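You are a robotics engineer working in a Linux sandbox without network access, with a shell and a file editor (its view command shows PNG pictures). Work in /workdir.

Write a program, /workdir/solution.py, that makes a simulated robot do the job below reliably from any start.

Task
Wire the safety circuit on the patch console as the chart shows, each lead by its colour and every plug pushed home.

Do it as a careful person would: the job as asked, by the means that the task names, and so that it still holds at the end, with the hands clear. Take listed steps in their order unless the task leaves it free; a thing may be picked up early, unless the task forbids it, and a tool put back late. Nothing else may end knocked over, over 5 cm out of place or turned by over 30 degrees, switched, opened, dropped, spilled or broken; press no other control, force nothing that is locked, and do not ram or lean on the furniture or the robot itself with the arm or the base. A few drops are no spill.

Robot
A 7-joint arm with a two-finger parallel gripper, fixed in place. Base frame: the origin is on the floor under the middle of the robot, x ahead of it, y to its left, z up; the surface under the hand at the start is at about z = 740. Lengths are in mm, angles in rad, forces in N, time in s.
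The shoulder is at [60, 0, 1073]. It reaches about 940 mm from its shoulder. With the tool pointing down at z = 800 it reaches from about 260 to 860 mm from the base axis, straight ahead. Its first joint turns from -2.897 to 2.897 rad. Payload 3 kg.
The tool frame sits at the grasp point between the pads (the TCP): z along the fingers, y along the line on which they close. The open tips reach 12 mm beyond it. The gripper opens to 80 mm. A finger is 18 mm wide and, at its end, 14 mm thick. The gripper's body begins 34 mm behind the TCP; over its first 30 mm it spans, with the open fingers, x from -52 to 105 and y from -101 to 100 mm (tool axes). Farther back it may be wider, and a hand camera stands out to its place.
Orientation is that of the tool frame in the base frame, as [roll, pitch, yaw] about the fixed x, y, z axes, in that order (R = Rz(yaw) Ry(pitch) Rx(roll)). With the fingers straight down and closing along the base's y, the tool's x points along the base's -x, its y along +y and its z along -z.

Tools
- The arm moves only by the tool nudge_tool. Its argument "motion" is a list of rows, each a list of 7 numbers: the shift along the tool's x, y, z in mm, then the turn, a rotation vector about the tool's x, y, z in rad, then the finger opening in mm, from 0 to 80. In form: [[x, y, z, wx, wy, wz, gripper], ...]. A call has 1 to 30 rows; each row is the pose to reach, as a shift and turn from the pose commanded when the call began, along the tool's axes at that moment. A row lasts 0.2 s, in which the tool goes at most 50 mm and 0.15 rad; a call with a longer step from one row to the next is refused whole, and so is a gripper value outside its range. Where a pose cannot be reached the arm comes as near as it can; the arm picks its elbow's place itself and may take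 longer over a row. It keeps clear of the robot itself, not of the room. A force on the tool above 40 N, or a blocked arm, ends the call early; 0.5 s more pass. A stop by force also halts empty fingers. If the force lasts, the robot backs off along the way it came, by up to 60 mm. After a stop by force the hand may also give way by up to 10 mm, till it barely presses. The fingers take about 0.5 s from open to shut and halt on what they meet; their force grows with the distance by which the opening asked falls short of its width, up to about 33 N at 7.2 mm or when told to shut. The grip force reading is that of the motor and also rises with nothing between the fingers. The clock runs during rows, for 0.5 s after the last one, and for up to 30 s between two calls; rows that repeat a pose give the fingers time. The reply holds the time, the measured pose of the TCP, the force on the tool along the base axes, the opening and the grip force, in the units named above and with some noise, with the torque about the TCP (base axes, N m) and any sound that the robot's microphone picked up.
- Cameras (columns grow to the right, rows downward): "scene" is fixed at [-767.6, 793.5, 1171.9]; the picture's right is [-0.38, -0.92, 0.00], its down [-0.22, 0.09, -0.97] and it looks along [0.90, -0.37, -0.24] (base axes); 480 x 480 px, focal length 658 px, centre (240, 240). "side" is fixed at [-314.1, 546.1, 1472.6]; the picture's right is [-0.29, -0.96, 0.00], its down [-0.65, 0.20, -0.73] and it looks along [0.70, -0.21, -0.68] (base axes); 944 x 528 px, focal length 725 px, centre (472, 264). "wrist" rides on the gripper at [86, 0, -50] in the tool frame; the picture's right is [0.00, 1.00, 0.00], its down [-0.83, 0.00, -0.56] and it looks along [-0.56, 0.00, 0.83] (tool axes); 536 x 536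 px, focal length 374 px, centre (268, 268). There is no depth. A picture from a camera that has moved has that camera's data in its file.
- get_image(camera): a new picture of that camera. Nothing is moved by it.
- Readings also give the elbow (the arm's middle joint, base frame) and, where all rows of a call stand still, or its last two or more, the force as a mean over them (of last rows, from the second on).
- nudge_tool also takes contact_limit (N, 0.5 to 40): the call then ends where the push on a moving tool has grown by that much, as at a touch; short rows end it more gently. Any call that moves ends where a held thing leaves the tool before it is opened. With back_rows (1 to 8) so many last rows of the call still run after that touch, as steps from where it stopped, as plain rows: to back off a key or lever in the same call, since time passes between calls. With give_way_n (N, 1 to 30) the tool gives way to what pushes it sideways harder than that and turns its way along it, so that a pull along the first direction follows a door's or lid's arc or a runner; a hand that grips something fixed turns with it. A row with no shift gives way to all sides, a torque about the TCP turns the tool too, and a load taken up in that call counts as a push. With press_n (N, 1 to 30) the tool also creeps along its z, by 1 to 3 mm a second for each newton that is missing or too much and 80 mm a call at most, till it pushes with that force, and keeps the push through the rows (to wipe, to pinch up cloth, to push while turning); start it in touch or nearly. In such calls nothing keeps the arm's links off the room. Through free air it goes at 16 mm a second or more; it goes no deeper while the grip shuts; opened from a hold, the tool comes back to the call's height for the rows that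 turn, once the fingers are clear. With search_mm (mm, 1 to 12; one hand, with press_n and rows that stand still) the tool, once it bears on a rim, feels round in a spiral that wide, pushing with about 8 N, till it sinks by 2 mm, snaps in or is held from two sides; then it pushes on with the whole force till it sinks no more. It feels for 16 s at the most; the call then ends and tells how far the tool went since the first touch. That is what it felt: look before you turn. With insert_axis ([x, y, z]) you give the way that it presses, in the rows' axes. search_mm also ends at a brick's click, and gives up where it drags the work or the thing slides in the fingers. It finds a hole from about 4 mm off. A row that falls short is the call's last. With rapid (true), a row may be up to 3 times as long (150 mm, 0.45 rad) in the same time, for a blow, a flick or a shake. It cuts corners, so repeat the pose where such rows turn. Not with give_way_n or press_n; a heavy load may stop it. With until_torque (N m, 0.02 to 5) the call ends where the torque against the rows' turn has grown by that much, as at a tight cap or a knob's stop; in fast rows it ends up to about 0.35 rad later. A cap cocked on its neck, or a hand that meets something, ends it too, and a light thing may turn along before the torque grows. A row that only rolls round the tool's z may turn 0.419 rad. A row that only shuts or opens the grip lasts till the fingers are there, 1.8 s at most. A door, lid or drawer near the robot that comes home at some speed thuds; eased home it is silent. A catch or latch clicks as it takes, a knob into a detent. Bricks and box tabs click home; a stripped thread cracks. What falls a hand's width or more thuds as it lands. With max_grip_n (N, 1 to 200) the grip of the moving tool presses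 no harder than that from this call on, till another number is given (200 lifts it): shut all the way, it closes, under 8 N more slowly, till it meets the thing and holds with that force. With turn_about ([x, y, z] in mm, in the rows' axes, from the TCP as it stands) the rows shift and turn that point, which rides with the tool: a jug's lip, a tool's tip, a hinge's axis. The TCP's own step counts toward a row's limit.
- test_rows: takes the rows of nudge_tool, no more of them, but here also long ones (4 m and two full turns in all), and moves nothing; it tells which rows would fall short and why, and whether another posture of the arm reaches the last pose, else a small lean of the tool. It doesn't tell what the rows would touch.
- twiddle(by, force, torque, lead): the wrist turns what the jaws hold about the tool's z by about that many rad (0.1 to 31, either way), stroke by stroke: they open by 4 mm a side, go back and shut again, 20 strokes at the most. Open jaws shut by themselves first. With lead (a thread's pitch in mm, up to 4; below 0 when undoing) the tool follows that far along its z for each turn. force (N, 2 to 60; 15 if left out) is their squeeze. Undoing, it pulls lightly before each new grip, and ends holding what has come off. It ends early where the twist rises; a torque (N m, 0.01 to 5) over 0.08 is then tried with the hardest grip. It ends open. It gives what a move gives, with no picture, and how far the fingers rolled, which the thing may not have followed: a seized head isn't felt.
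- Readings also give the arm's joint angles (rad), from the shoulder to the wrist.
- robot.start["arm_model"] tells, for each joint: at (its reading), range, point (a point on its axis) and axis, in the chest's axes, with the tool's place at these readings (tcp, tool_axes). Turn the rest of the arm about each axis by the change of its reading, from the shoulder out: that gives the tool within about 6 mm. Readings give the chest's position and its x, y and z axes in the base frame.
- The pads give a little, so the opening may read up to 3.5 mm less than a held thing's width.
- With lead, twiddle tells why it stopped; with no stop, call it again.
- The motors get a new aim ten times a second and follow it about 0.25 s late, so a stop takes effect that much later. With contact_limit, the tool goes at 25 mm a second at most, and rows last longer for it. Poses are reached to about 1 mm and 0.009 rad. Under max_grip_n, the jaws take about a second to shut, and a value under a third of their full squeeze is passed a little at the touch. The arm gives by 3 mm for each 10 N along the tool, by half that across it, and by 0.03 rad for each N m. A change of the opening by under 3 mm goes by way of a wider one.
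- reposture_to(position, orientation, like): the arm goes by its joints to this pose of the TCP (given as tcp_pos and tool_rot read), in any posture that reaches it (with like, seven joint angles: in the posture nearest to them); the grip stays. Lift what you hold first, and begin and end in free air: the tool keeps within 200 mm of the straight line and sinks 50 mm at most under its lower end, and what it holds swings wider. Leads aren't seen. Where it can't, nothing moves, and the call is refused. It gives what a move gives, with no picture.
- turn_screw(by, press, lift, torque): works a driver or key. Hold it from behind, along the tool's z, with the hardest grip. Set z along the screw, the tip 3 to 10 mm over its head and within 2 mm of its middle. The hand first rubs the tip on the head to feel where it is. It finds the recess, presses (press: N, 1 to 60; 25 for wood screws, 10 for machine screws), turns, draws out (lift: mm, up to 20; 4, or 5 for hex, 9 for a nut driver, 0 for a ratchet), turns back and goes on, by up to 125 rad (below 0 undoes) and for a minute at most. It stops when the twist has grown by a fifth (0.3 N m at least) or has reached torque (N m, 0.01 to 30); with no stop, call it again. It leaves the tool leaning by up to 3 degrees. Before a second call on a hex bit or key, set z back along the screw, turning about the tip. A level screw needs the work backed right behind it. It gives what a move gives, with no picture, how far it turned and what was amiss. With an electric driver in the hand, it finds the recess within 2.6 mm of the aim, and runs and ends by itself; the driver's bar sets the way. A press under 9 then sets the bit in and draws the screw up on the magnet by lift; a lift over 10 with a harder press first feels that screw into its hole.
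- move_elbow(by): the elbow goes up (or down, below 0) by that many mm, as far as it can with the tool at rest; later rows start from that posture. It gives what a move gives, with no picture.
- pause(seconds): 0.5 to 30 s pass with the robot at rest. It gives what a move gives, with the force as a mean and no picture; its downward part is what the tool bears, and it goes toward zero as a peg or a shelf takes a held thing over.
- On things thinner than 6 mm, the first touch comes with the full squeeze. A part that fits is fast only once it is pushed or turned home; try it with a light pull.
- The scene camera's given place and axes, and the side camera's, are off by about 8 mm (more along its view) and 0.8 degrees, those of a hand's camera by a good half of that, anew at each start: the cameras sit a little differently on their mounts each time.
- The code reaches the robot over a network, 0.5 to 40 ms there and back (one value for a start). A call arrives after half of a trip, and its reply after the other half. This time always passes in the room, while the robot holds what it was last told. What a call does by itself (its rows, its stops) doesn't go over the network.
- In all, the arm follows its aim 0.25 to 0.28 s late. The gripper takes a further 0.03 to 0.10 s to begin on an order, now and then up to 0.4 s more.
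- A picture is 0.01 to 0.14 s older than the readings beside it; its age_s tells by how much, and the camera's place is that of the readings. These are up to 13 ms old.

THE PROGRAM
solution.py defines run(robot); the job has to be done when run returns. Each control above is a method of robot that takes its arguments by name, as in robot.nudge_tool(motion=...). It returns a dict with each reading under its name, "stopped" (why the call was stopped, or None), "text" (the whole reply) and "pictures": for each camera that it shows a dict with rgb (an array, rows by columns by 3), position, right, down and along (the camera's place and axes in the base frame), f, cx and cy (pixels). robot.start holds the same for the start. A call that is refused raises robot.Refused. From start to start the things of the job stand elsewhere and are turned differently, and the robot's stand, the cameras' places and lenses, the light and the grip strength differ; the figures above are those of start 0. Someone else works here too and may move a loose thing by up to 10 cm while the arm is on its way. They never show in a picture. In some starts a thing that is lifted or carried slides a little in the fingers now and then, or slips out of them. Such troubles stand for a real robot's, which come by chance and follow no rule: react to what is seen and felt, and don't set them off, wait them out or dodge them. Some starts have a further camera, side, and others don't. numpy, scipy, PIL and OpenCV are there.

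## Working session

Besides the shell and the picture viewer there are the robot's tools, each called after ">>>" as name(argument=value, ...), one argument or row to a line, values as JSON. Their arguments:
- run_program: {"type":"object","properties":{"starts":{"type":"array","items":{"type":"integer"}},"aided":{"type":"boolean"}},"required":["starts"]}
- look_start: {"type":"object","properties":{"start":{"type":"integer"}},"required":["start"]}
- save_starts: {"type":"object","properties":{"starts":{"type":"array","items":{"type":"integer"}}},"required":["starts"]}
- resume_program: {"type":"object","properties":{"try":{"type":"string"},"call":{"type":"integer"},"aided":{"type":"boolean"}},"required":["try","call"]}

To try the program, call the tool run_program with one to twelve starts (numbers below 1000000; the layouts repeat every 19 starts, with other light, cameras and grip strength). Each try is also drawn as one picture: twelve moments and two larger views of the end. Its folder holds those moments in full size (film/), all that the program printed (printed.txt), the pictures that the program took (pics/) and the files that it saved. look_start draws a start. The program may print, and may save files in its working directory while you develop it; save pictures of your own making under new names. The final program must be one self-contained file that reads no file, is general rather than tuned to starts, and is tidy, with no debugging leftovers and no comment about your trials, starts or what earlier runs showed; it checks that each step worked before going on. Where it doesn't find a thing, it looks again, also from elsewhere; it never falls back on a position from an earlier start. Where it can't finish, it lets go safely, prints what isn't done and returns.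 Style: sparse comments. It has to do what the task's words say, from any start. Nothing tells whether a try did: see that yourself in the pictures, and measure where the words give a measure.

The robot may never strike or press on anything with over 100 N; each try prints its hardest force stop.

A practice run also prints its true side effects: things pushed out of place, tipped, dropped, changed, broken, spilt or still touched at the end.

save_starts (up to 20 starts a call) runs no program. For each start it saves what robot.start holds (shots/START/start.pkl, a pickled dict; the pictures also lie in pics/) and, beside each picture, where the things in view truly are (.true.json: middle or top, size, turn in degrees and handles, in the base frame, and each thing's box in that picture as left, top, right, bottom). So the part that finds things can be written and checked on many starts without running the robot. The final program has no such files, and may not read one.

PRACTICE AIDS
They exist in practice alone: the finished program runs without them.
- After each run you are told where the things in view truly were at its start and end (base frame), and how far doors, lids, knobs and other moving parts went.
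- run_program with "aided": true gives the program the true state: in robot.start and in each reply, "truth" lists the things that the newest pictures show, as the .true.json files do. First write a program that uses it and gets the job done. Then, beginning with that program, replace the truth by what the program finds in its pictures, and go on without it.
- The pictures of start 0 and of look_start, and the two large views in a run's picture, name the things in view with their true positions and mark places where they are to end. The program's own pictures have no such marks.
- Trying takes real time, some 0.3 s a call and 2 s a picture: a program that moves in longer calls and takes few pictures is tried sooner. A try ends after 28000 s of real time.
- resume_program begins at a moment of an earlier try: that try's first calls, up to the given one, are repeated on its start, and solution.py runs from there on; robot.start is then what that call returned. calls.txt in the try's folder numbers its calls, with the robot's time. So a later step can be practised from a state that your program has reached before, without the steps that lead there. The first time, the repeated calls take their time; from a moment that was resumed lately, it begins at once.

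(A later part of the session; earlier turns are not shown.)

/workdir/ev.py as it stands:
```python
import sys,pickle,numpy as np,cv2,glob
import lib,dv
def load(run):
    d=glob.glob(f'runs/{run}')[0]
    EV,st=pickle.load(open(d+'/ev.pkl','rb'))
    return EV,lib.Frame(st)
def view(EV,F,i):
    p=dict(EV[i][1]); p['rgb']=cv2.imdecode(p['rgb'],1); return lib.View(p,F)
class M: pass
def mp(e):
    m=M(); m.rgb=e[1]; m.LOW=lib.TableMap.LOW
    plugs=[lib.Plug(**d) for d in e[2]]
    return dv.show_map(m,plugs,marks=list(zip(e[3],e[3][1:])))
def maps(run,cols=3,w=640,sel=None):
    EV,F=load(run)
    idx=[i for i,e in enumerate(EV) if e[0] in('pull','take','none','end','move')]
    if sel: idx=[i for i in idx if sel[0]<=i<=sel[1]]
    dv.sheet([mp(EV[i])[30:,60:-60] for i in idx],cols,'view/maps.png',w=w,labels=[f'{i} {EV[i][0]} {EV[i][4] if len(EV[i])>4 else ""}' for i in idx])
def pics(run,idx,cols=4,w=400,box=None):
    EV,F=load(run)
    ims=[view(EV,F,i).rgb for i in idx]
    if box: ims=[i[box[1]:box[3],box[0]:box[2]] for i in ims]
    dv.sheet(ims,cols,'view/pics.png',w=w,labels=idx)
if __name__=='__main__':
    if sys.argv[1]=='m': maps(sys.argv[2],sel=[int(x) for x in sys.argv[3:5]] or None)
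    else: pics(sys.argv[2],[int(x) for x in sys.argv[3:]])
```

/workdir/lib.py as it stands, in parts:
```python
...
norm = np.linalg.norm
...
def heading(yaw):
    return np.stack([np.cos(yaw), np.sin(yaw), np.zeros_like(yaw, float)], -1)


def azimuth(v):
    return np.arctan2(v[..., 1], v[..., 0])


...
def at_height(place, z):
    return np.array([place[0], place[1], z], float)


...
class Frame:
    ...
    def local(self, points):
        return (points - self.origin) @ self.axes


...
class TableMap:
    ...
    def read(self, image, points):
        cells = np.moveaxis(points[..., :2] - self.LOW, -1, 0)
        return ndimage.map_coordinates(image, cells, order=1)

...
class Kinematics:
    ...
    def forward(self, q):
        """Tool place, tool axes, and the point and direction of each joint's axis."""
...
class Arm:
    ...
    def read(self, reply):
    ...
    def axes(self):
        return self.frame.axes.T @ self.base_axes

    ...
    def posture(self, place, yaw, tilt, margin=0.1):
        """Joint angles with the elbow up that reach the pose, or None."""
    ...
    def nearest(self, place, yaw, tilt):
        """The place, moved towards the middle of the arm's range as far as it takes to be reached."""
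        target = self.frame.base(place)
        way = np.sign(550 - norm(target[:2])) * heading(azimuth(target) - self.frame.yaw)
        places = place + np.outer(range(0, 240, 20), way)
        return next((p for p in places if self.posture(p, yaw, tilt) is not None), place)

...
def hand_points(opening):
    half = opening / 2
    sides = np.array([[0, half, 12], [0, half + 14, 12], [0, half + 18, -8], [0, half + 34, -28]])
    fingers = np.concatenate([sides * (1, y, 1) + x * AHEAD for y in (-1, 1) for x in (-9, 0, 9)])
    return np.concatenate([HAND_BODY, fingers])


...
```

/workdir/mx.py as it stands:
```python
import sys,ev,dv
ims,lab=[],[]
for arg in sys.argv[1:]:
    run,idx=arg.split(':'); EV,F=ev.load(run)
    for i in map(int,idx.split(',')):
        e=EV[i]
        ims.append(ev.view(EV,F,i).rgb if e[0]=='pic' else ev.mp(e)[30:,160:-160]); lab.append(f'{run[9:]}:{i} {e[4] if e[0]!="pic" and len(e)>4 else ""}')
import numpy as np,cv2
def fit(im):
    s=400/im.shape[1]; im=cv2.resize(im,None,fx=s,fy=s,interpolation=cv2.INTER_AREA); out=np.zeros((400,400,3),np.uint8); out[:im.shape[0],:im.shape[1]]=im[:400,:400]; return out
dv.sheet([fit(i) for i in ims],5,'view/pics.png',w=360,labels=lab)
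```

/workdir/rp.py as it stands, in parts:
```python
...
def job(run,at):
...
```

```bash
cd /workdir && grep -an '' runs/017_start19/log.txt | awk '/NOTE 97 /{f=1} /NOTE 140 /{f=0} f' | cut -c1-230 | grep -av '^[0-9]*:order' | head -130
```

```text
314:NOTE 97 take green
315:  . go t=556.6 [-189.8  -61.2  130.7] y=41 t=5.0 e=[ 2.3 -0.1  0.7] 0.2 F=[-0.7 -0.6  0.2] w=80.0 q=[ 1.12 -0.18 -0.43  2.93 -0.04  0.31 -0.77] 
316:  pic 98
317:NOTE 99 refined [-0.94 -0.82  0.  ] -2.1 0.83
318:grip Grip(place=array([-193.15,  -61.62,   20.  ]), yaw=np.float64(0.6835804676910672), tilt=np.float64(0.4363323129985824), opening=np.float64(34.930666418860355), cost=np.float64(152.92630378014172))
319:NOTE 100 trouble the plug is covered
320:  . go t=562.3 [-189.   -61.1  250.2] y=41 t=-0.2 e=[0.8 0.1 0.2] 0.4 F=[0.5 0.4 0.9] w=80.0 q=[ 1.04 -0.52 -0.31  2.79 -0.2   0.87 -0.61] 
321:  . go t=564.2 [-113.9 -221.2  288.1] y=0 t=-20.1 e=[-1.9 -1.2 -1.9] 0.2 F=[-0.1  0.5  0.7] w=80.0 q=[ 0.82 -0.02 -0.38  2.17 -0.13  1.33 -0.29] 
322:  pic 101
323:  . go t=567.0 [-111.7    0.4  289.9] y=0 t=-20.0 e=[ 0.3  0.4 -0.1] 0.3 F=[-0.8 -0.6 -1.1] w=80.0 q=[ 1.   -0.1  -0.12  2.25  0.02  1.34  0.09] 
324:  pic 102
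325:  . go t=568.7 [-109.9  219.6  288.4] y=0 t=-20.0 e=[ 2.1 -0.4 -1.6] 0.3 F=[-0.3 -0.6  0.9] w=80.0 q=[1.18 0.1  0.11 2.02 0.16 1.34 0.43] 
326:  pic 103
328:ready green [(162, [-185.0, -59.0], 0.95)]
329:laying 0 [Plug(colour='green', place=array([-190.,  180.,    6.]), yaw=np.float64(0.0), score=1.0)] 0.0
330:pinch Pinch(grip=Grip(place=array([-245.42,  -66.5 ,   14.44]), yaw=np.float64(-0.26597147453716996), tilt=np.float64(0.13962634015954636), opening=np.float64(16.0), cost=np.float64(4.8)), length=np.float64(36.0), along=np.flo
331:NOTE 104 move green
332:  . go t=573.3 [-212.3 -102.5  132.5] y=-15 t=5.0 e=[ 1.  -1.8  2.5] 0.2 F=[ 0.6 -0.8  0.7] w=80.0 q=[ 0.82 -0.23 -0.26  2.99 -0.22  0.29  0.25] 
333:  pic 105
334:  . go t=574.6 [-197.4  -46.3  131.5] y=-15 t=5.0 e=[1.7 0.4 1.5] 0.1 F=[-0.8 -0.1  0.3] w=80.0 q=[ 0.9  -0.19 -0.14  2.96 -0.17  0.29  0.4 ] 
335:  pic 106
336:NOTE 107 spotted [-0.38 -0.39  2.  ] 0.75
337:  . go t=576.8 [-251.2  -66.    63.1] y=-15 t=8.0 e=[ 1.1 -0.9  1.1] 0.2 F=[ 0.1 -0.9 -0.4] w=16.2 q=[ 1.01  0.16 -0.59  2.85 -1.78 -0.1   1.71] 
338:  . go t=578.1 [-247.7  -66.5   28.6] y=-15 t=7.9 e=[ 0.1 -0.2 -0.9] 0.2 F=[-0.2  0.5 -0.3] w=16.2 q=[ 0.3   0.3   0.15  2.73 -2.14  0.04  2.05] 
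339:  . go t=579.0 [-247.6  -66.5   29.8] y=-15 t=7.9 e=[ 0.3 -0.2  0.3] 0.1 F=[-0.4  0.4 -0.5] w=16.2 q=[ 0.3   0.3   0.14  2.73 -2.13  0.04  2.04] 
340:  . go t=580.5 [-246.2  -66.4   16.8] y=-15 t=7.9 e=[ 0.   0.4 -0.7] 0.0 F=[-0.5  0.4  0. ] w=16.2 q=[ 0.11  0.36  0.32  2.72 -2.13  0.11  2.01] 
341:  . go t=581.9 [-245.5  -66.9   14.6] y=-15 t=7.9 e=[0.3 0.  0.1] 0.0 F=[-0.1  1.1  0.4] w=16.2 q=[ 0.01  0.38  0.4   2.73 -2.1   0.15  1.96] 
342:  . go t=583.2 [-245.5  -66.8   14.6] y=-15 t=7.9 e=[0.1 0.1 0. ] 0.0 F=[-0.1  0.2  0.1] w=3.2 q=[ 0.01  0.38  0.4   2.73 -2.1   0.15  1.96] 
343:  . go t=585.7 [-252.2  -65.1   62.1] y=-15 t=7.9 e=[0.  0.  0.1] 0.1 F=[-0.1  0.2 -0.3] w=3.3 q=[ 0.03  0.13  0.36  2.88 -1.69  0.03  1.56] 
344:  pic 108
345:  . go t=589.6 [-239.2  -68.6   94.9] y=-15 t=4.1 e=[-13.    2.  -35.1] 4.1 F=[-0.2  1.5 -0.3] w=3.0 q=[ 1.84  0.53 -1.36  2.69 -1.98 -0.57  2.08] ['out of reach, approached as far as the arm can: row 2 (row 2: joint 6, 7 at i
346:  . go t=590.3 [-239.2  -68.6   95.9] y=-15 t=4.1 e=[-13.    2.  -44.1] 4.1 F=[-0.  -0.3 -0.7] w=3.0 q=[ 1.85  0.53 -1.37  2.69 -1.98 -0.57  2.08] ['out of reach, approached as far as the arm can: row 1 (row 1: joint 6, 7 at i
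347:  . go t=591.0 [-237.9  -65.5   96. ] y=-15 t=4.4 e=[ -53.8 -120.2  -44. ] 8.5 F=[0.5 0.1 0.1] w=3.0 q=[ 1.85  0.52 -1.37  2.69 -1.97 -0.56  2.07] ['out of reach, approached as far as the arm can: row 1 (row 1: joint 6, 7 at i
348:  . go t=591.9 [-235.8  -58.    96.1] y=-14 t=4.4 e=[ -93.8 -238.   -43.9] 15.0 F=[-0.2  0.2 -0.1] w=3.0 q=[ 1.87  0.53 -1.36  2.69 -1.97 -0.57  2.09] ['out of reach, approached as far as the arm can: row 1 (row 1: joint 6, 7 
349:  pic 109
350:  . go t=592.9 [-233.3  -49.3   94.1] y=-13 t=4.8 e=[ -91.3 -229.3    4.1] 14.1 F=[ 0.9 -0.4  0. ] w=3.0 q=[ 1.89  0.54 -1.36  2.69 -1.93 -0.57  2.06] ['out of reach, approached as far as the arm can: row 1 (row 1: joint 6, 7 
351:  . go t=594.2 [-232.9  -30.5   88.4] y=-12 t=4.9 e=[ -10.9 -210.5   48.4] 13.0 F=[ 0.7  0.1 -0.7] w=3.0 q=[ 1.94  0.56 -1.34  2.7  -1.89 -0.57  2.07] ['out of reach, approached as far as the arm can: row 1 (row 1: joint 6, 7 
352:  . go t=595.3 [-233.1  -30.2   87.3] y=-12 t=4.9 e=[-0.2  0.2 -1.1] 0.2 F=[ 0.1 -0.2 -0.1] w=16.5 q=[ 1.96  0.57 -1.34  2.7  -1.89 -0.57  2.08] 
353:  . go t=596.0 [-233.   -30.5   88.3] y=-12 t=4.9 e=[   0.1   -0.2 -161.7] 4.9 F=[ 0.4  0.1 -0.1] w=16.5 q=[ 1.96  0.57 -1.35  2.69 -1.9  -0.57  2.09] ['out of reach, approached as far as the arm can: row 1 (row 1: joint 6, 7 
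354:  . go t=597.3 [-232.4  -33.3   90. ] y=-12 t=4.7 e=[-120.4  186.7 -200. ] 27.3 F=[-0.2 -0.1 -0.5] w=79.9 q=[ 1.95  0.56 -1.35  2.69 -1.91 -0.58  2.07] ['out of reach, approached as far as the arm can: row 1 (row 1: joint 6, 7
355:  . go t=598.1 [-230.8  -36.5   92.2] y=-12 t=4.8 e=[-118.8  183.5 -197.8] 27.4 F=[ 1.  -0.1 -0.3] w=79.9 q=[ 1.93  0.55 -1.34  2.68 -1.94 -0.57  2.09] ['out of reach, approached as far as the arm can: row 1 (row 1: joint 6, 7
356:  pic 110
357:  . go t=598.8 [-230.4  -36.6   93.1] y=-11 t=5.1 e=[-118.4  -36.6 -196.9] 27.4 F=[-0.4  0.4 -1.3] w=79.9 q=[ 1.93  0.53 -1.34  2.69 -1.94 -0.56  2.07] ['out of reach, approached as far as the arm can: row 1 (row 1: joint 6, 7
358:  . go t=599.5 [-230.3  -36.7   93. ] y=-11 t=5.1 e=[-118.3  -36.7 -197. ] 27.4 F=[-0.6 -0.1 -0.1] w=79.9 q=[ 1.93  0.53 -1.34  2.69 -1.94 -0.56  2.07] ['out of reach, approached as far as the arm can: row 1 (row 1: joint 6, 7
359:  pic 111
360:  . go t=600.3 [-229.5  -35.    94.1] y=-11 t=5.1 e=[-117.5 -255.  -195.9] 27.4 F=[-1.  -0.7  0.6] w=79.9 q=[ 1.94  0.54 -1.35  2.68 -1.94 -0.57  2.08] ['out of reach, approached as far as the arm can: row 1 (row 1: joint 6, 7
361:  . go t=601.0 [-229.5  -33.8   94. ] y=-11 t=5.1 e=[-117.5 -253.8 -196. ] 27.2 F=[ 0.2 -0.2  0.3] w=79.9 q=[ 1.94  0.53 -1.35  2.68 -1.94 -0.56  2.08] ['out of reach, approached as far as the arm can: row 1 (row 1: joint 6, 7
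362:  pic 112
363:  . go t=602.1 [-228.1  -32.3   94. ] y=-11 t=5.1 e=[-198.1 -152.3  -86. ] 27.3 F=[ 0.2  1.1 -1. ] w=79.9 q=[ 1.93  0.53 -1.34  2.68 -1.94 -0.57  2.07] ['out of reach, approached as far as the arm can: row 1 (row 1: joint 6, 7
364:  . go t=602.9 [-226.6  -31.7   94. ] y=-11 t=5.1 e=[-196.6 -151.7  -86. ] 27.3 F=[ 0.4 -0.4 -0.2] w=79.9 q=[ 1.93  0.54 -1.33  2.67 -1.94 -0.57  2.08] ['out of reach, approached as far as the arm can: row 1 (row 1: joint 6, 7
365:  pic 113
366:  . go t=603.6 [-225.8  -33.1   93.9] y=-10 t=5.1 e=[-195.8   86.9  -86.1] 27.1 F=[-0.5 -0.6 -0.5] w=79.9 q=[ 1.92  0.54 -1.33  2.67 -1.94 -0.58  2.07] ['out of reach, approached as far as the arm can: row 1 (row 1: joint 6, 7
367:  . go t=604.4 [-223.6  -34.5   93.9] y=-10 t=5.1 e=[-193.6   85.5  -86.1] 27.1 F=[-0.2 -0.1 -0.1] w=79.9 q=[ 1.91  0.54 -1.33  2.66 -1.94 -0.58  2.07] ['out of reach, approached as far as the arm can: row 1 (row 1: joint 6, 7
368:  pic 114
369:seated {2: inf, 3: inf, 4: np.float64(1.0), 9: np.float64(0.5), 6: np.float64(1.0)}
371:ready green [(75, [-151.0, -77.0], 0.95)]
372:NOTE 115 take green
373:  . go t=605.7 [-222.7  -36.2   94. ] y=-11 t=5.5 e=[-63.3  36.6 -36. ] 31.9 F=[-0.7  0.1  0.3] w=79.9 q=[ 1.9   0.53 -1.32  2.67 -1.93 -0.57  2.06] ['out of reach, approached as far as the arm can: row 1 (row 1: joint 6, 7 at
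374:  . go t=606.5 [-222.   -37.2   93.9] y=-11 t=5.5 e=[-62.6  35.6 -36.1] 31.2 F=[0.5 0.4 0.1] w=79.9 q=[ 1.9   0.54 -1.32  2.67 -1.92 -0.58  2.06] ['out of reach, approached as far as the arm can: row 1 (row 1: joint 6, 7 at it
375:  pic 116
376:NOTE 117 refined [-8.48  4.32  0.  ] 1.4 0.75
377:NOTE 118 trouble the plug has moved
378:  . go t=607.4 [-221.9  -37.6   96.5] y=-11 t=5.5 e=[   0.1   -0.4 -153.5] 5.6 F=[ 0.4 -0.3  0.4] w=79.9 q=[ 1.91  0.54 -1.34  2.66 -1.93 -0.58  2.08] ['out of reach, approached as far as the arm can: row 1 (row 1: joint 6, 7 
379:  . go t=608.1 [-221.6  -40.6   97.8] y=-11 t=5.4 e=[-109.6  179.4 -192.2] 27.9 F=[-0.9 -0.2 -0.2] w=79.9 q=[ 1.9   0.54 -1.34  2.66 -1.94 -0.59  2.07] ['out of reach, approached as far as the arm can: row 1 (row 1: joint 6, 7
380:  . go t=608.9 [-220.9  -42.8   99.4] y=-11 t=5.5 e=[-108.9  177.2 -190.6] 27.8 F=[0.1 0.1 0.5] w=79.9 q=[ 1.89  0.52 -1.34  2.65 -1.97 -0.57  2.08] ['out of reach, approached as far as the arm can: row 1 (row 1: joint 6, 7 at
381:  pic 119
382:  . go t=609.6 [-220.5  -43.3  100.5] y=-11 t=5.5 e=[-108.5  -43.3 -189.5] 27.8 F=[-0.6 -0.1  0.1] w=79.9 q=[ 1.89  0.52 -1.34  2.65 -1.98 -0.58  2.09] ['out of reach, approached as far as the arm can: row 1 (row 1: joint 6, 7
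383:  . go t=610.4 [-220.4  -43.3  100.4] y=-10 t=5.4 e=[-108.4  -43.3 -189.6] 27.5 F=[ 0.1 -0.1  0.4] w=79.9 q=[ 1.89  0.52 -1.34  2.65 -1.98 -0.58  2.08] ['out of reach, approached as far as the arm can: row 1 (row 1: joint 6, 7
384:  pic 120
385:  . go t=611.1 [-220.5  -42.   100.3] y=-10 t=5.8 e=[-108.5 -262.  -189.7] 27.9 F=[-1.3  0.3  0.4] w=79.9 q=[ 1.89  0.51 -1.34  2.66 -1.97 -0.57  2.07] ['out of reach, approached as far as the arm can: row 1 (row 1: joint 6, 7
386:  . go t=611.9 [-220.2  -40.7  101.4] y=-10 t=5.8 e=[-108.2 -260.7 -188.6] 27.9 F=[0.8 0.2 0.1] w=79.9 q=[ 1.9   0.51 -1.34  2.66 -1.97 -0.57  2.08] ['out of reach, approached as far as the arm can: row 1 (row 1: joint 6, 7 at
387:  pic 121
389:ready green [(166, [-153.0, -76.0], 0.95)]
390:laying 0 [Plug(colour='green', place=array([-190., -340.,    6.]), yaw=np.float64(0.0), score=1.0)] 0.0
391:pinch Pinch(grip=Grip(place=array([-206.69,  -45.55,   14.44]), yaw=np.float64(-0.6819523020419451), tilt=np.float64(0.13962634015954636), opening=np.float64(16.0), cost=np.float64(11.089352416992188)), length=np.float64(36.0)
392:NOTE 122 move green
393:  . go t=613.9 [-219.6  -41.4  101.4] y=-11 t=6.2 e=[-16.9  26.9 -28.6] 28.4 F=[0.9 0.5 0.6] w=79.9 q=[ 1.91  0.51 -1.35  2.66 -1.97 -0.56  2.08] ['out of reach, approached as far as the arm can: row 1 (row 1: joint 6, 7 at it
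394:  . go t=614.6 [-219.8  -43.   101.4] y=-12 t=6.1 e=[-17.1  25.3 -28.6] 27.3 F=[-0.1  0.5 -0.6] w=79.9 q=[ 1.91  0.52 -1.36  2.66 -1.96 -0.57  2.08] ['out of reach, approached as far as the arm can: row 1 (row 1: joint 6, 7 at
395:  pic 123
396:  . go t=615.5 [-219.8  -43.3  101.3] y=-12 t=6.5 e=[-28.9 -17.1 -28.7] 27.0 F=[-0.5  0.2 -0.6] w=79.9 q=[ 1.91  0.51 -1.36  2.67 -1.95 -0.56  2.08] ['out of reach, approached as far as the arm can: row 1 (row 1: joint 6, 7 at
397:  . go t=616.2 [-219.5  -43.5  100.8] y=-13 t=7.0 e=[-28.6 -17.4 -29.2] 26.1 F=[-0.2  0.5 -0.1] w=79.9 q=[ 1.93  0.52 -1.38  2.68 -1.92 -0.56  2.07] ['out of reach, approached as far as the arm can: row 1 (row 1: joint 6, 7 at
398:  pic 124
399:NOTE 125 spotted [ 1.14 -0.75  2.  ] 0.78
400:  . go t=617.6 [-218.8  -44.    94.7] y=-16 t=7.3 e=[-8.1 -1.9 32.7] 23.0 F=[ 0.4  0.2 -0.1] w=16.0 q=[ 1.94  0.56 -1.37  2.69 -1.85 -0.57  2.07] ['out of reach, approached as far as the arm can: row 1 (row 1: joint 6, 7 at it
401:NOTE 126 trouble the way down is blocked
402:  . go t=618.4 [-219.6  -44.5   96.7] y=-16 t=7.3 e=[  -0.8   -0.5 -153.3] 7.4 F=[-0.  -0.1  0.2] w=16.0 q=[ 1.94  0.56 -1.39  2.69 -1.86 -0.57  2.08] ['out of reach, approached as far as the arm can: row 1 (row 1: joint 6, 7 
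403:  . go t=619.6 [-218.9  -47.5   98.9] y=-16 t=7.3 e=[-106.9  172.5 -191.1] 31.4 F=[ 1.1 -0.4 -0.1] w=79.9 q=[ 1.94  0.56 -1.39  2.69 -1.87 -0.58  2.07] ['out of reach, approached as far as the arm can: row 1 (row 1: joint 6, 7
404:  . go t=620.4 [-217.6  -49.4  100.5] y=-16 t=7.3 e=[-105.6  170.6 -189.5] 31.4 F=[-0.6 -0.1 -1.1] w=79.9 q=[ 1.92  0.54 -1.39  2.68 -1.9  -0.56  2.09] ['out of reach, approached as far as the arm can: row 1 (row 1: joint 6, 7
405:  pic 127
406:  . go t=621.1 [-217.7  -49.4  100.4] y=-16 t=7.3 e=[-105.7  -49.4 -189.6] 31.4 F=[ 0.4 -0.4  0.4] w=79.9 q=[ 1.92  0.54 -1.39  2.68 -1.9  -0.56  2.09] ['out of reach, approached as far as the arm can: row 1 (row 1: joint 6, 7
407:  . go t=621.9 [-216.9  -50.3  101.7] y=-15 t=7.2 e=[-104.9  -50.3 -188.3] 31.2 F=[ 0.2 -0.6 -0.2] w=79.9 q=[ 1.91  0.53 -1.38  2.68 -1.9  -0.57  2.07] ['out of reach, approached as far as the arm can: row 1 (row 1: joint 6, 7
408:  pic 128
409:  . go t=622.6 [-216.8  -48.9  101.4] y=-15 t=7.3 e=[-104.8 -268.9 -188.6] 31.3 F=[ 0.2 -0.5  0.6] w=79.9 q=[ 1.92  0.53 -1.38  2.68 -1.9  -0.57  2.07] ['out of reach, approached as far as the arm can: row 1 (row 1: joint 6, 7
410:  . go t=623.3 [-216.9  -46.9  102. ] y=-15 t=7.3 e=[-104.9 -266.9 -188. ] 31.0 F=[-0.2 -0.2 -0.7] w=79.9 q=[ 1.92  0.53 -1.38  2.68 -1.9  -0.57  2.07] ['out of reach, approached as far as the arm can: row 1 (row 1: joint 6, 7
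411:  pic 129
412:  . go t=624.4 [-215.4  -46.1  101.8] y=-15 t=7.2 e=[-185.4 -166.1  -78.2] 31.0 F=[ 0.7 -0.3 -0.1] w=79.9 q=[ 1.92  0.53 -1.38  2.67 -1.91 -0.57  2.08] ['out of reach, approached as far as the arm can: row 1 (row 1: joint 6, 7
413:  . go t=625.1 [-214.3  -44.2  102. ] y=-14 t=7.2 e=[-184.3 -164.2  -78. ] 30.8 F=[-0.8  0.6  0.2] w=79.9 q=[ 1.92  0.53 -1.38  2.67 -1.91 -0.58  2.08] ['out of reach, approached as far as the arm can: row 1 (row 1: joint 6, 7
414:  pic 130
415:  . go t=625.9 [-212.2  -45.7  101.3] y=-14 t=7.2 e=[-182.2   74.3  -78.7] 30.8 F=[0.8 0.1 0. ] w=79.9 q=[ 1.91  0.54 -1.37  2.66 -1.9  -0.58  2.08] ['out of reach, approached as far as the arm can: row 1 (row 1: joint 6, 7 at
416:  . go t=626.6 [-210.9  -47.3  101.4] y=-13 t=7.2 e=[-180.9   72.7  -78.6] 30.5 F=[0.2 0.2 0.2] w=79.9 q=[ 1.9   0.54 -1.36  2.66 -1.91 -0.58  2.06] ['out of reach, approached as far as the arm can: row 1 (row 1: joint 6, 7 at
417:  pic 131
418:seated {4: inf, 9: np.float64(0.5), 6: np.float64(2.0)}
420:ready green [(166, [-153.0, -76.0], 0.95)]
421:laying 13 [Plug(colour='green', place=array([-205., -220.,    6.]), yaw=np.float64(-1.5707963267948966), score=1.0), Plug(colour='green', place=array([-145.,   80.,    6.]), yaw=np.float64(-1.5707963267948966), score=1.0)] 0.0
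422:pinch Pinch(grip=Grip(place=array([-104.06,   56.21,   14.44]), yaw=np.float64(-0.3490658503988664), tilt=np.float64(0.13962634015954636), opening=np.float64(16.0), cost=np.float64(287.5)), length=np.float64(100.0), along=np.f
423:NOTE 132 move green
424:  . go t=628.6 [-209.   -46.1  101.7] y=-14 t=7.3 e=[-96.4 -78.8 -28.3] 6.9 F=[ 0.2 -0.5 -0.5] w=79.9 q=[ 1.9   0.55 -1.36  2.65 -1.9  -0.59  2.07] ['out of reach, approached as far as the arm can: row 1 (row 1: joint 6, 7 at 
425:  . go t=629.4 [-206.8  -44.1  100.4] y=-13 t=7.9 e=[-94.2 -76.8 -29.6] 7.3 F=[-0.1  0.8  0.4] w=79.9 q=[ 1.9   0.53 -1.35  2.65 -1.89 -0.57  2.06] ['out of reach, approached as far as the arm can: row 1 (row 1: joint 6, 7 at 
426:  pic 133
427:  . go t=630.2 [-204.7  -41.7  100.4] y=-13 t=8.0 e=[-109.1 -121.4  -29.6] 7.3 F=[0.  0.  0.1] w=79.9 q=[ 1.91  0.54 -1.35  2.65 -1.89 -0.57  2.07] ['out of reach, approached as far as the arm can: row 1 (row 1: joint 6, 7 at 
428:  . go t=631.0 [-202.9  -39.4  100.5] y=-13 t=8.0 e=[-107.4 -119.1  -29.5] 7.3 F=[-1.5  0.1  0. ] w=79.9 q=[ 1.91  0.55 -1.34  2.64 -1.89 -0.58  2.08] ['out of reach, approached as far as the arm can: row 1 (row 1: joint 6, 7 
429:  pic 134
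430:NOTE 135 spotted [ 0.37 -0.68  3.5 ] 0.88
431:  . go t=632.4 [-199.5  -36.4   97.5] y=-14 t=8.6 e=[-89.5 -94.2  35.5] 6.1 F=[-0.4  0.1 -0.9] w=15.6 q=[ 1.91  0.54 -1.33  2.64 -1.86 -0.56  2.08] ['out of reach, approached as far as the arm can: row 1 (row 1: joint 6, 7 at 
432:NOTE 136 trouble the way down is blocked
433:  . go t=633.1 [-200.3  -37.    99.2] y=-14 t=8.6 e=[  -0.8   -0.6 -150.8] 8.7 F=[-0.2  1.1 -0.2] w=15.6 q=[ 1.91  0.54 -1.34  2.65 -1.87 -0.56  2.08] ['out of reach, approached as far as the arm can: row 1 (row 1: joint 6, 7 
434:  . go t=634.3 [-199.3  -39.7  100.4] y=-13 t=8.6 e=[ -87.3  180.3 -189.6] 31.7 F=[-0.6  0.4  0.3] w=80.0 q=[ 1.91  0.54 -1.34  2.64 -1.87 -0.56  2.07] ['out of reach, approached as far as the arm can: row 1 (row 1: joint 6, 7
435:  . go t=635.1 [-198.9  -42.1  101.5] y=-13 t=8.6 e=[ -86.9  177.9 -188.5] 31.8 F=[-0.4 -0.6 -0.2] w=80.0 q=[ 1.9   0.54 -1.34  2.64 -1.88 -0.57  2.07] ['out of reach, approached as far as the arm can: row 1 (row 1: joint 6, 7
436:  pic 137
437:  . go t=635.8 [-198.8  -41.9  102.4] y=-13 t=8.6 e=[ -86.8  -41.9 -187.6] 31.5 F=[-0.6  0.3 -0.5] w=80.0 q=[ 1.9   0.54 -1.35  2.64 -1.89 -0.57  2.06] ['out of reach, approached as far as the arm can: row 1 (row 1: joint 6, 7
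438:  . reposture t=638.3 [-198.7  -42.5  102.6] y=-13 t=8.5 e=[ 0.1 -0.6  0.2] 0.0 F=[-0.2  0.1 -0.5] w=80.0 q=[ 1.73 -0.09 -1.11  2.96 -0.69  0.1   0.74] 
439:  . go t=640.0 [-111.9    2.2  289.4] y=-0 t=-19.9 e=[ 0.1  2.2 -0.6] 0.2 F=[-0.4 -1.   0.4] w=80.0 q=[ 2.13 -0.28 -1.19  2.25 -0.19  1.35  0.29] 
440:  pic 138
441:  . reposture t=642.8 [-112.4    1.9  289.5] y=0 t=-20.0 e=[-0.4  1.3 -0.4] 0.0 F=[-0.6  0.8 -0.3] w=80.0 q=[ 0.9  -0.1  -0.01  2.25  0.04  1.34  0.08] 
442:  . go t=644.5 [-108.2  222.3  289.5] y=0 t=-19.9 e=[ 3.8  2.3 -0.5] 0.2 F=[ 0.3 -0.8 -0.3] w=80.0 q=[1.08 0.1  0.21 2.01 0.15 1.34 0.45] 
443:  pic 139
445:ready red []
446:laying 0 [Plug(colour='red', place=array([-175., -340.,    6.]), yaw=np.float64(0.0), score=1.0)] 0.0
447:pinch Pinch(grip=Grip(place=array([-94.84, 112.06,  14.44]), yaw=np.float64(0.3405238262275918), tilt=np.float64(0.13962634015954636), opening=np.float64(16.0), cost=np.float64(0.0)), length=np.float64(60.0), along=np.float64(
```

```bash
cd /workdir && python mx.py 017_start19:97,104,110,111,112,113,114,115,116,122,123,124,127,128,129
```

```text
(no output)
```

```bash
cd /workdir && cat > v24.py <<'EOF'
import re,glob,numpy as np,sys
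pat=re.compile(r'\. (\w+) t=(\S+) \[\s*(\S+)\s+(\S+)\s+(\S+)\s*\] y=(\S+) t=(\S+) .*q=\[([^\]]*)\](.*)')
for d in sorted(glob.glob('runs/01[2-9]_*')+glob.glob('runs/02*')):
    try: L=open(d+'/log.txt',errors='ignore').read().split('\n')
    except: continue
    flip=False;n=0;short=0
    for i,l in enumerate(L):
        m=pat.search(l)
        if not m: continue
        q=np.array(m[8].split(),float)
        f=abs(q[4])>1.3
        if 'out of reach' in m[9]: short+=1
        if f and not flip: print(d[5:],'line',i,'flip at',m[3],m[4],m[5],'y',m[6],'t',m[7],q,end=' '); n=0; s0=short
        if f: n+=1
        if flip and not f: print('-> back after',n,m[1],'short',short-s0)
        flip=f
    if short: print('   ',d[5:],'short',short)
EOF
python v24.py; python - <<'EOF'
import pickle
m=pickle.load(open('/workdir/shots/0/start.pkl','rb'))['arm_model']; print(m['range'])
EOF
```

```text
012_start11 line 317 flip at -218. -278.1 63. y -95 t 25.4 [-1.95 -0.82  2.09  2.78  1.38  0.28  0.51] -> back after 7 go short 0
012_start11 line 329 flip at -70.7 120.3 64.4 y -0 t 24.9 [-1.88 -0.58  2.63  2.33  1.63 -0.06 -0.76] -> back after 7 go short 0
012_start11 line 478 flip at -206.8 -18.2 37.9 y -0 t -0.0 [-1.05 -1.39  1.87  2.77  1.78  1.29 -0.68] -> back after 3 go short 0
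012_start11 line 506 flip at -100. 24.4 80.2 y -0 t 14.1 [-0.17  0.5   0.72  2.32  1.96 -0.47 -1.6 ] -> back after 1 go short 0
012_start11 line 543 flip at -100.7 166.1 77.1 y -0 t 14.0 [ 0.33  0.63  0.48  1.98  2.25 -0.57 -1.67] -> back after 10 reposture short 3
    012_start11 short 3
012_start15 line 105 flip at -67.7 -168.2 65. y 0 t 24.9 [ 1.01  0.48 -0.09  2.22  1.95 -0.02 -1.81] -> back after 6 go short 0
012_start15 line 201 flip at -229.8 -229.9 63. y -77 t 24.8 [-0.97 -0.78  2.11  2.73  1.31  0.24  0.51] -> back after 6 go short 0
012_start15 line 310 flip at -230.5 -181.5 31. y -74 t 25.0 [-0.99 -0.79  2.28  2.69  1.34  0.17  0.58] -> back after 5 go short 0
012_start15 line 363 flip at -228.3 -13.6 39.2 y 15 t -0.0 [ 2.86 -0.82 -2.    2.6  -1.44  0.74  1.04] -> back after 3 go short 0
012_start15 line 538 flip at -70.1 -215.3 63.5 y 0 t 25.0 [ 0.77  0.48  0.04  2.21  1.94 -0.03 -1.93] -> back after 7 go short 0
    012_start15 short 1
012_start18 line 204 flip at -218.7 -273.5 32.1 y -105 t 25.1 [-2.04 -0.88  2.19  2.72  1.33  0.32  0.75] -> back after 5 go short 0
012_start18 line 215 flip at -69.2 119.8 65.5 y 0 t 24.8 [-2.08 -0.54  2.83  2.31  1.61 -0.15 -0.83] -> back after 6 go short 0
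012_start18 line 285 flip at -98.8 -215.5 78.6 y -0 t 14.0 [ 0.26  0.52 -0.78  2.35 -1.9  -0.48  1.59] -> back after 1 go short 0
012_start18 line 471 flip at -278.5 -261.1 28.4 y 40 t 8.1 [-0.32  0.24 -0.04  2.83  1.54  0.13 -2.58] -> back after 5 go short 0
012_start18 line 484 flip at -229.7 -21. 38.8 y -15 t -0.1 [-1.54 -0.43  2.17  2.83  1.41  0.36 -0.46] -> back after 2 go short 0
012_start18 line 543 flip at -241. 23. 17.2 y 120 t 8.2 [ 0.8   0.3  -0.19  2.79  1.32  0.2  -2.78] -> back after 3 go short 0
012_start18 line 611 flip at -234. -169.1 62.2 y -64 t 8.1 [-0.59  0.08  0.13  2.92 -1.32  0.1   1.97] -> back after 1 go short 0
012_start18 line 641 flip at -200.9 -228.1 18.7 y -99 t 24.9 [-1.97 -0.87  2.25  2.7   1.33  0.28  0.79] -> back after 3 go short 0
012_start4 line 167 flip at -239.8 -35. 21. y 83 t 24.9 [ 0.72  0.41  0.33  2.53  1.34  0.29 -2.53] -> back after 3 go short 0
013_start22 line 125 flip at -193.5 -222.8 62.7 y -88 t 25.1 [-1.78 -0.81  2.08  2.78  1.31  0.29  0.61] -> back after 6 go short 0
013_start22 line 137 flip at -69.5 119.7 68. y -0 t 24.9 [-1.9  -0.56  2.65  2.34  1.56 -0.07 -0.72] -> back after 7 go short 0
013_start22 line 163 flip at -188.1 -166.2 32.1 y 78 t 24.9 [ 0.46  0.33 -0.65  2.7   1.36  0.65 -2.82] -> back after 5 go short 0
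013_start22 line 174 flip at -69.1 25. 64.8 y -0 t 25.0 [ 1.11  0.53 -0.57  2.34  2.15  0.03 -1.5 ] -> back after 9 go short 0
013_start22 line 257 flip at -229. -387.3 38. y -30 t 0.1 [ 1.01 -0.84 -2.02  2.54 -1.4   0.74  0.68] -> back after 2 go short 0
013_start22 line 287 flip at -67.9 -120.2 66.4 y -0 t 25.1 [ 0.5   0.39 -0.36  2.39  2.3   0.07 -2.09] -> back after 6 go short 0
013_start22 line 464 flip at -147.8 109.9 62.2 y 79 t 24.9 [-0.13  0.35  0.7   2.56  1.43  0.1  -2.29] -> back after 7 go short 0
013_start22 line 717 flip at -155.2 77. 62.2 y 69 t 25.1 [ 0.25  0.26  0.28  2.59  1.76  0.21 -2.42] -> back after 15 go short 0
013_start22 line 798 flip at -99.6 -214. 79.5 y -0 t 14.0 [ 0.31  0.52 -0.82  2.35 -1.88 -0.49  1.59] -> back after 1 go short 0
013_start22 line 839 flip at -69.8 -168.4 68.3 y 0 t 24.9 [ 0.25  0.36 -0.23  2.4   2.21  0.08 -2.15] -> back after 8 go short 0
013_start22 line 864 flip at -154.1 -99.8 62.3 y 71 t 24.9 [ 0.76  0.23 -0.74  2.71  1.44  0.56 -2.56] -> back after 8 go short 0
013_start22 line 876 flip at -70.8 -22.6 68.5 y 0 t 25.1 [ 1.07  0.49 -0.64  2.4   2.19  0.08 -1.63] -> back after 19 go short 0
013_start22 line 916 flip at -160.6 84. 62.8 y 63 t 25.2 [-0.01  0.3   0.56  2.54  2.01  0.08 -2.59] -> back after 25 go short 0
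013_start22 line 999 flip at -111. -330.5 62.1 y -22 t 25.0 [ 0.53  0.56 -0.83  2.44  2.03  0.33 -1.74] -> back after 9 go short 0
013_start22 line 1012 flip at -69. -25. 63.6 y -0 t 24.8 [ 0.98  0.49 -0.57  2.37  2.23  0.06 -1.7 ] -> back after 17 go short 0
013_start22 line 1108 flip at -211.7 -237.4 31.1 y 20 t 7.8 [ 0.28  0.32 -0.44  2.73  1.56  0.2  -2.04] -> back after 5 go short 0
013_start22 line 1142 flip at -233. 67.1 43.7 y 52 t 8.1 [ 0.72  0.25  0.07  2.75  1.53  0.   -1.64] -> back after 5 go short 0
013_start22 line 1187 flip at -98.6 -211.7 62.2 y 3 t 25.0 [-0.04  0.33 -0.07  2.46  2.2   0.12 -2.35] -> back after 14 go short 0
013_start22 line 1221 flip at -175.4 -346.9 62.7 y 18 t 25.0 [-0.42  0.26 -0.15  2.58  1.55  0.36 -2.36] -> back after 21 go short 0
013_start22 line 1278 flip at -120.7 -299.5 77.7 y 0 t 14.1 [-0.02  0.54 -0.7   2.28 -1.96 -0.53  1.45] -> back after 1 go short 0
    013_start22 short 2
013_start31 line 104 flip at -99.9 -23.5 78.5 y 0 t 14.3 [-0.89 -0.73  1.98  2.56  1.6   0.54 -1.04] -> back after 7 go short 0
013_start31 line 185 flip at -143.6 -142. 123.5 y -15 t 11.9 [-1.67 -0.51  1.97  2.39 -2.08 -0.57  2.09] -> back after 3 reposture short 2
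013_start31 line 340 flip at -279.7 52.8 62. y 59 t 7.9 [ 1.01  0.08  0.41  2.94  1.51  0.02 -1.92] -> back after 7 go short 0
013_start31 line 354 flip at -223.9 52.9 40.9 y -30 t -0.1 [-0.72 -0.5   2.13  2.76  1.35  0.43 -0.12] -> back after 2 go short 0
013_start31 line 554 flip at -246.9 72.5 30.9 y -49 t 8.1 [-0.79 -0.46  2.4   2.79  1.41  0.16  0.31] -> back after 6 go short 0
013_start31 line 581 flip at -205.5 57. 28.6 y 3 t 7.7 [ 1.42  0.39 -0.56  2.71 -1.36 -0.19  1.45] -> back after 2 go short 0
013_start31 line 615 flip at -264.7 -84.1 31. y 79 t 25.3 [ 1.48  0.28 -0.82  2.85  1.48  0.65 -2.94] -> back after 5 go short 0
013_start31 line 727 flip at -271.9 224.8 63.3 y 95 t 25.1 [ 1.32  0.2   0.3   2.68  1.68  0.26 -2.48] -> back after 8 go short 0
    013_start31 short 5
013_start33 line 318 flip at -144.9 -146.1 122.7 y -16 t 12.1 [-1.65 -0.52  1.95  2.41 -2.04 -0.57  2.06] -> back after 3 reposture short 2
013_start33 line 464 flip at -144.6 -88.8 118.1 y -10 t 11.7 [-1.47 -0.53  1.92  2.45 -2.   -0.57  2.07] -> back after 3 reposture short 2
013_start33 line 598 flip at -98.7 23.8 78.7 y 0 t 14.1 [ 0.41  0.53  0.78  2.31  1.94 -0.47 -1.76] -> back after 1 go short 0
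013_start33 line 865 flip at -254.7 114.1 29.4 y 91 t 8.0 [ 1.33  0.27  0.15  2.77  1.35  0.07 -2.25] -> back after 5 go short 0
013_start33 line 905 flip at -101.1 -70.7 79.5 y 0 t 13.9 [ 1.35  0.53 -0.85  2.35 -1.92 -0.46  1.85] -> back after 1 go short 0
    013_start33 short 10
017_start19 line 95 flip at -200.6 -48.4 31.5 y 84 t 25.0 [ 1.29  0.29 -0.52  2.71  1.39  0.59 -2.79] -> back after 5 go short 0
017_start19 line 244 flip at -231.7 183.8 61. y 85 t 25.1 [ 1.33  0.21  0.16  2.66  1.73  0.28 -2.48] -> back after 7 go short 0
017_start19 line 257 flip at -49.3 -215.5 96.7 y 0 t 25.0 [ 0.18  0.37  0.41  2.39  1.37 -0.04 -1.62] -> back after 7 go short 0
017_start19 line 336 flip at -251.2 -66. 63.1 y -15 t 8.0 [ 1.01  0.16 -0.59  2.85 -1.78 -0.1   1.71] -> back after 59 reposture short 51
017_start19 line 818 flip at -52.5 -23.8 97.9 y 0 t 25.1 [ 2.86 -0.51 -2.23  2.44 -1.83  0.28  1.47] -> back after 8 go short 0
017_start19 line 988 flip at -246.2 104.7 29.6 y 83 t 8.2 [ 1.41  0.28  0.06  2.75  1.46  0.08 -2.22] -> back after 5 go short 0
017_start19 line 1302 flip at -214.6 -72.9 29.6 y -56 t 7.8 [ 1.03  0.31 -0.5   2.79 -1.31 -0.05  2.06] -> back after 2 go short 0
    017_start19 short 65
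017_start41 line 143 flip at -48.8 121.2 59.1 y 0 t 24.9 [-1.82 -0.67  2.52  2.28  1.59  0.04 -0.71] -> back after 6 go short 0
017_start41 line 168 flip at -189.3 -165.3 31. y 78 t 25.2 [ 0.5   0.34 -0.69  2.7   1.38  0.67 -2.84] -> back after 7 go short 0
017_start41 line 489 flip at -237.1 -72.9 31.4 y 68 t 7.8 [ 0.29  0.23  0.05  2.83  1.65  0.09 -2.49] -> back after 5 go short 0
017_start41 line 679 flip at -51.2 -22.7 98.2 y 0 t 25.0 [ 2.64 -0.33 -2.64  2.44 -1.83  0.13  1.74] -> back after 8 go short 0
017_start41 line 719 flip at -50.5 -166.6 97.7 y 0 t 24.9 [ 1.92 -0.48 -2.3   2.45 -1.84  0.15  1.3 ] -> back after 7 go short 0
017_start50 line 110 flip at -50.4 -25. 100. y 0 t 25.3 [ 2.86 -0.51 -2.22  2.44 -1.82  0.28  1.46] -> back after 7 go short 0
017_start50 line 281 flip at -274.1 37.1 64.2 y 52 t 8.0 [ 0.97  0.07  0.4   2.94  1.5   0.02 -1.81] -> back after 7 go short 0
017_start50 line 295 flip at -225.4 46.9 38.9 y -30 t -0.0 [-0.69 -0.54  2.1   2.76  1.39  0.46 -0.15] -> back after 2 go short 0
017_start50 line 317 flip at -275.2 74. 28.9 y 116 t 8.1 [ 1.67  0.23 -0.25  2.85  1.33  0.2  -2.7 ] -> back after 5 go short 0
017_start50 line 401 flip at -51.1 -119.3 99.6 y 0 t 24.7 [ 1.13  0.33 -0.31  2.4   1.73  0.07 -1.64] -> back after 9 go short 0
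017_start50 line 499 flip at -210.8 134.9 62.2 y 90 t 25.2 [ 0.96  0.19  0.34  2.7   1.46  0.32 -2.48] -> back after 7 go short 0
    017_start50 short 2
017_start52 line 129 flip at -140.9 -121.6 62.5 y 35 t 25.1 [ 0.53  0.24  0.13  2.61  1.72  0.26 -2.43] -> back after 7 go short 0
017_start52 line 178 flip at -51.9 72.6 98.8 y 0 t 25.0 [-0.8  -0.75  2.06  2.42  1.75  0.37 -0.96] -> back after 9 go short 0
017_start52 line 239 flip at -186.8 331. 61.7 y 16 t 24.9 [ 2.1   0.5  -0.6   2.35 -1.32 -0.06  1.87] -> back after 1 go short 0
017_start52 line 581 flip at -51.4 -23.6 97.7 y -0 t 25.2 [ 1.5   0.38 -0.45  2.39  1.88  0.02 -1.55] -> back after 8 go short 0
[[-2.86234, 2.86234], [-1.72788, 1.72788], [-2.86234, 2.86234], [0.10472, 3.03687], [-2.86234, 2.86234], [-0.57596, 3.12414], [-3.64774, 2.07694]]
```

```bash
cd /workdir && cat rp.py && cat > v25.py <<'EOF'
from rp import *
from lib import *
import lib
for run,at,q in [('017_start19',104,[1.84,0.53,-1.36,2.69,-1.98,-0.57,2.08]),('017_start19',104,[1.96,0.57,-1.35,2.69,-1.9,-0.57,2.09]),
   ('013_start31',None,[-1.67,-0.51,1.97,2.39,-2.08,-0.57,2.09]),('013_start33',None,[-1.47,-0.53,1.92,2.45,-2.,-0.57,2.07])]:
    import ev
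    EV,F=ev.load(run)
    at=at or next(i for i,e in enumerate(EV) if e[0] in('take','move'))
    J=job(run,at); arm=J.arm; K=arm.kinematics; q=np.array(q)
    p,R,_,_=K.forward(q); p=F.local(p); R=F.axes.T@R
    yaw=azimuth(R[:,1])-np.pi/2; tilt=np.arctan2(R[:,2]@heading(yaw),-R[2,2])
    print(run,p.round(),np.degrees([yaw,tilt]).round())
    for z,y,t in [(p[2],yaw,tilt),(130,yaw,0),(180,yaw,0),(250,yaw,0),(250,0,0)]:
        goal=arm.nearest(at_height(p,z),y,t); like=arm.posture(goal,y,t)
        if like is None: print('  none',z); continue
        dev=[];low=[];cl=[]
        for s in np.linspace(0,1,21):
            pp,RR,_,_=K.forward(q+(like-q)*s); pp=F.local(pp); RR=F.axes.T@RR
            pts=pp+hand_points(80)@RR.T
            x,yy,zz=pts.T
            dev.append(norm(pp-(p+(goal-p)*s))); low.append(zz.min()); cl.append(np.max([-x,x-90,abs(yy)-256,zz-104],0).min())
        print('  ',goal.round(),like.round(2),'dev',round(max(dev)),'low',round(min(low)),'clear',round(min(cl)))
EOF
python v25.py
```

```text
import ev,dv,lib,numpy as np,re,pickle,glob,os
from lib import *
np.set_printoptions(precision=1,suppress=True,linewidth=200)
CHART=['yellow','green','red','blue','green','black','red','yellow','black','blue']
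def job(run,at):
    EV,F=ev.load(run); s=int(run.split('start')[1].split('_')[0])
    J=Job(dv.Fake(s if os.path.exists(f'shots/{s}') else s%19)); J.frame.set(F.state); J.chart=CHART
    pics=[i for i in range(at) if EV[i][0]=='pic'][-3:]
    J.views=[ev.view(EV,J.frame,i) for i in pics]
    J.table=TableMap(J.views)
    cur=None
    for e in EV[:at]:
        if e[0]=='take': cur=int(np.argmin(abs(SOCKETS[:,1]-e[3][1][1])))
        if e[0]=='pushed' and 'snap' in e[1]: J.plugged.add(cur)
    return J
017_start19 [-240.  -68.   95.] [-15.   4.]
   [-200.  -75.   95.] [ 1.7 -0.1 -1.1  2.9 -0.4  0.2  0.5] dev 63 low 78 clear 113
   [-220.  -72.  130.] [-0.1 -0.4  1.   2.9  0.7  0.5 -0.3] dev 107 low 49 clear 85
   [-240.  -68.  180.] [-0.2 -0.9  1.1  2.9  1.   1.  -0.5] dev 136 low 63 clear 78
   [-240.  -68.  250.] [ 0.7 -0.7  0.1  2.9  0.   0.9  0.2] dev 106 low 69 clear 92
   [-240.  -68.  250.] [ 0.7 -0.7  0.1  2.9  0.   0.9 -0.1] dev 106 low 70 clear 95
017_start19 [-230.  -33.   89.] [-12.   5.]
   [-190.  -36.   89.] [ 0.8  0.  -0.   2.9 -0.2  0.1  0.4] dev 55 low 40 clear 123
   [-210.  -35.  130.] [ 0.3 -0.2  0.7  2.9  0.4  0.4 -0. ] dev 84 low 40 clear 103
   [-230.  -33.  180.] [ 0.  -0.7  1.   2.9  0.8  0.8 -0.3] dev 112 low 53 clear 83
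   [-230.  -33.  250.] [ 0.8 -0.7  0.1  2.9  0.   0.9  0.2] dev 101 low 63 clear 93
   [-230.  -33.  250.] [ 0.8 -0.7  0.1  2.9  0.   0.9  0. ] dev 101 low 64 clear 93
013_start31 [-143. -146.  125.] [-15.  12.]
   [-143. -146.  125.] [ 0.5  0.   0.   2.8 -0.   0.1  0. ] dev 197 low 111 clear 69
   [-143. -146.  130.] [ 0.5  0.   0.   2.7 -0.   0.4  0. ] dev 211 low 111 clear 66
   [-143. -146.  180.] [ 0.5 -0.1  0.   2.7  0.   0.6  0. ] dev 202 low 111 clear 62
   [-143. -146.  250.] [ 0.5 -0.3  0.   2.6  0.   0.8  0. ] dev 201 low 111 clear 58
   [-143. -146.  250.] [ 0.5 -0.3  0.   2.6  0.   0.8 -0.3] dev 201 low 111 clear 60
013_start33 [-144.  -85.  117.] [-10.  12.]
   [-144.  -85.  117.] [ 0.7  0.  -0.   2.9 -0.1  0.1  0.2] dev 187 low 103 clear 68
   [-144.  -85.  130.] [ 0.7 -0.   0.   2.7  0.   0.4  0.1] dev 203 low 103 clear 63
   [-144.  -85.  180.] [ 0.7 -0.2  0.   2.7  0.   0.6  0.1] dev 195 low 103 clear 60
   [-144.  -85.  250.] [ 0.7 -0.3  0.   2.7  0.   0.8  0.1] dev 196 low 103 clear 55
   [-144.  -85.  250.] [ 0.7 -0.3  0.   2.7  0.   0.8 -0.1] dev 196 low 103 clear 56
```

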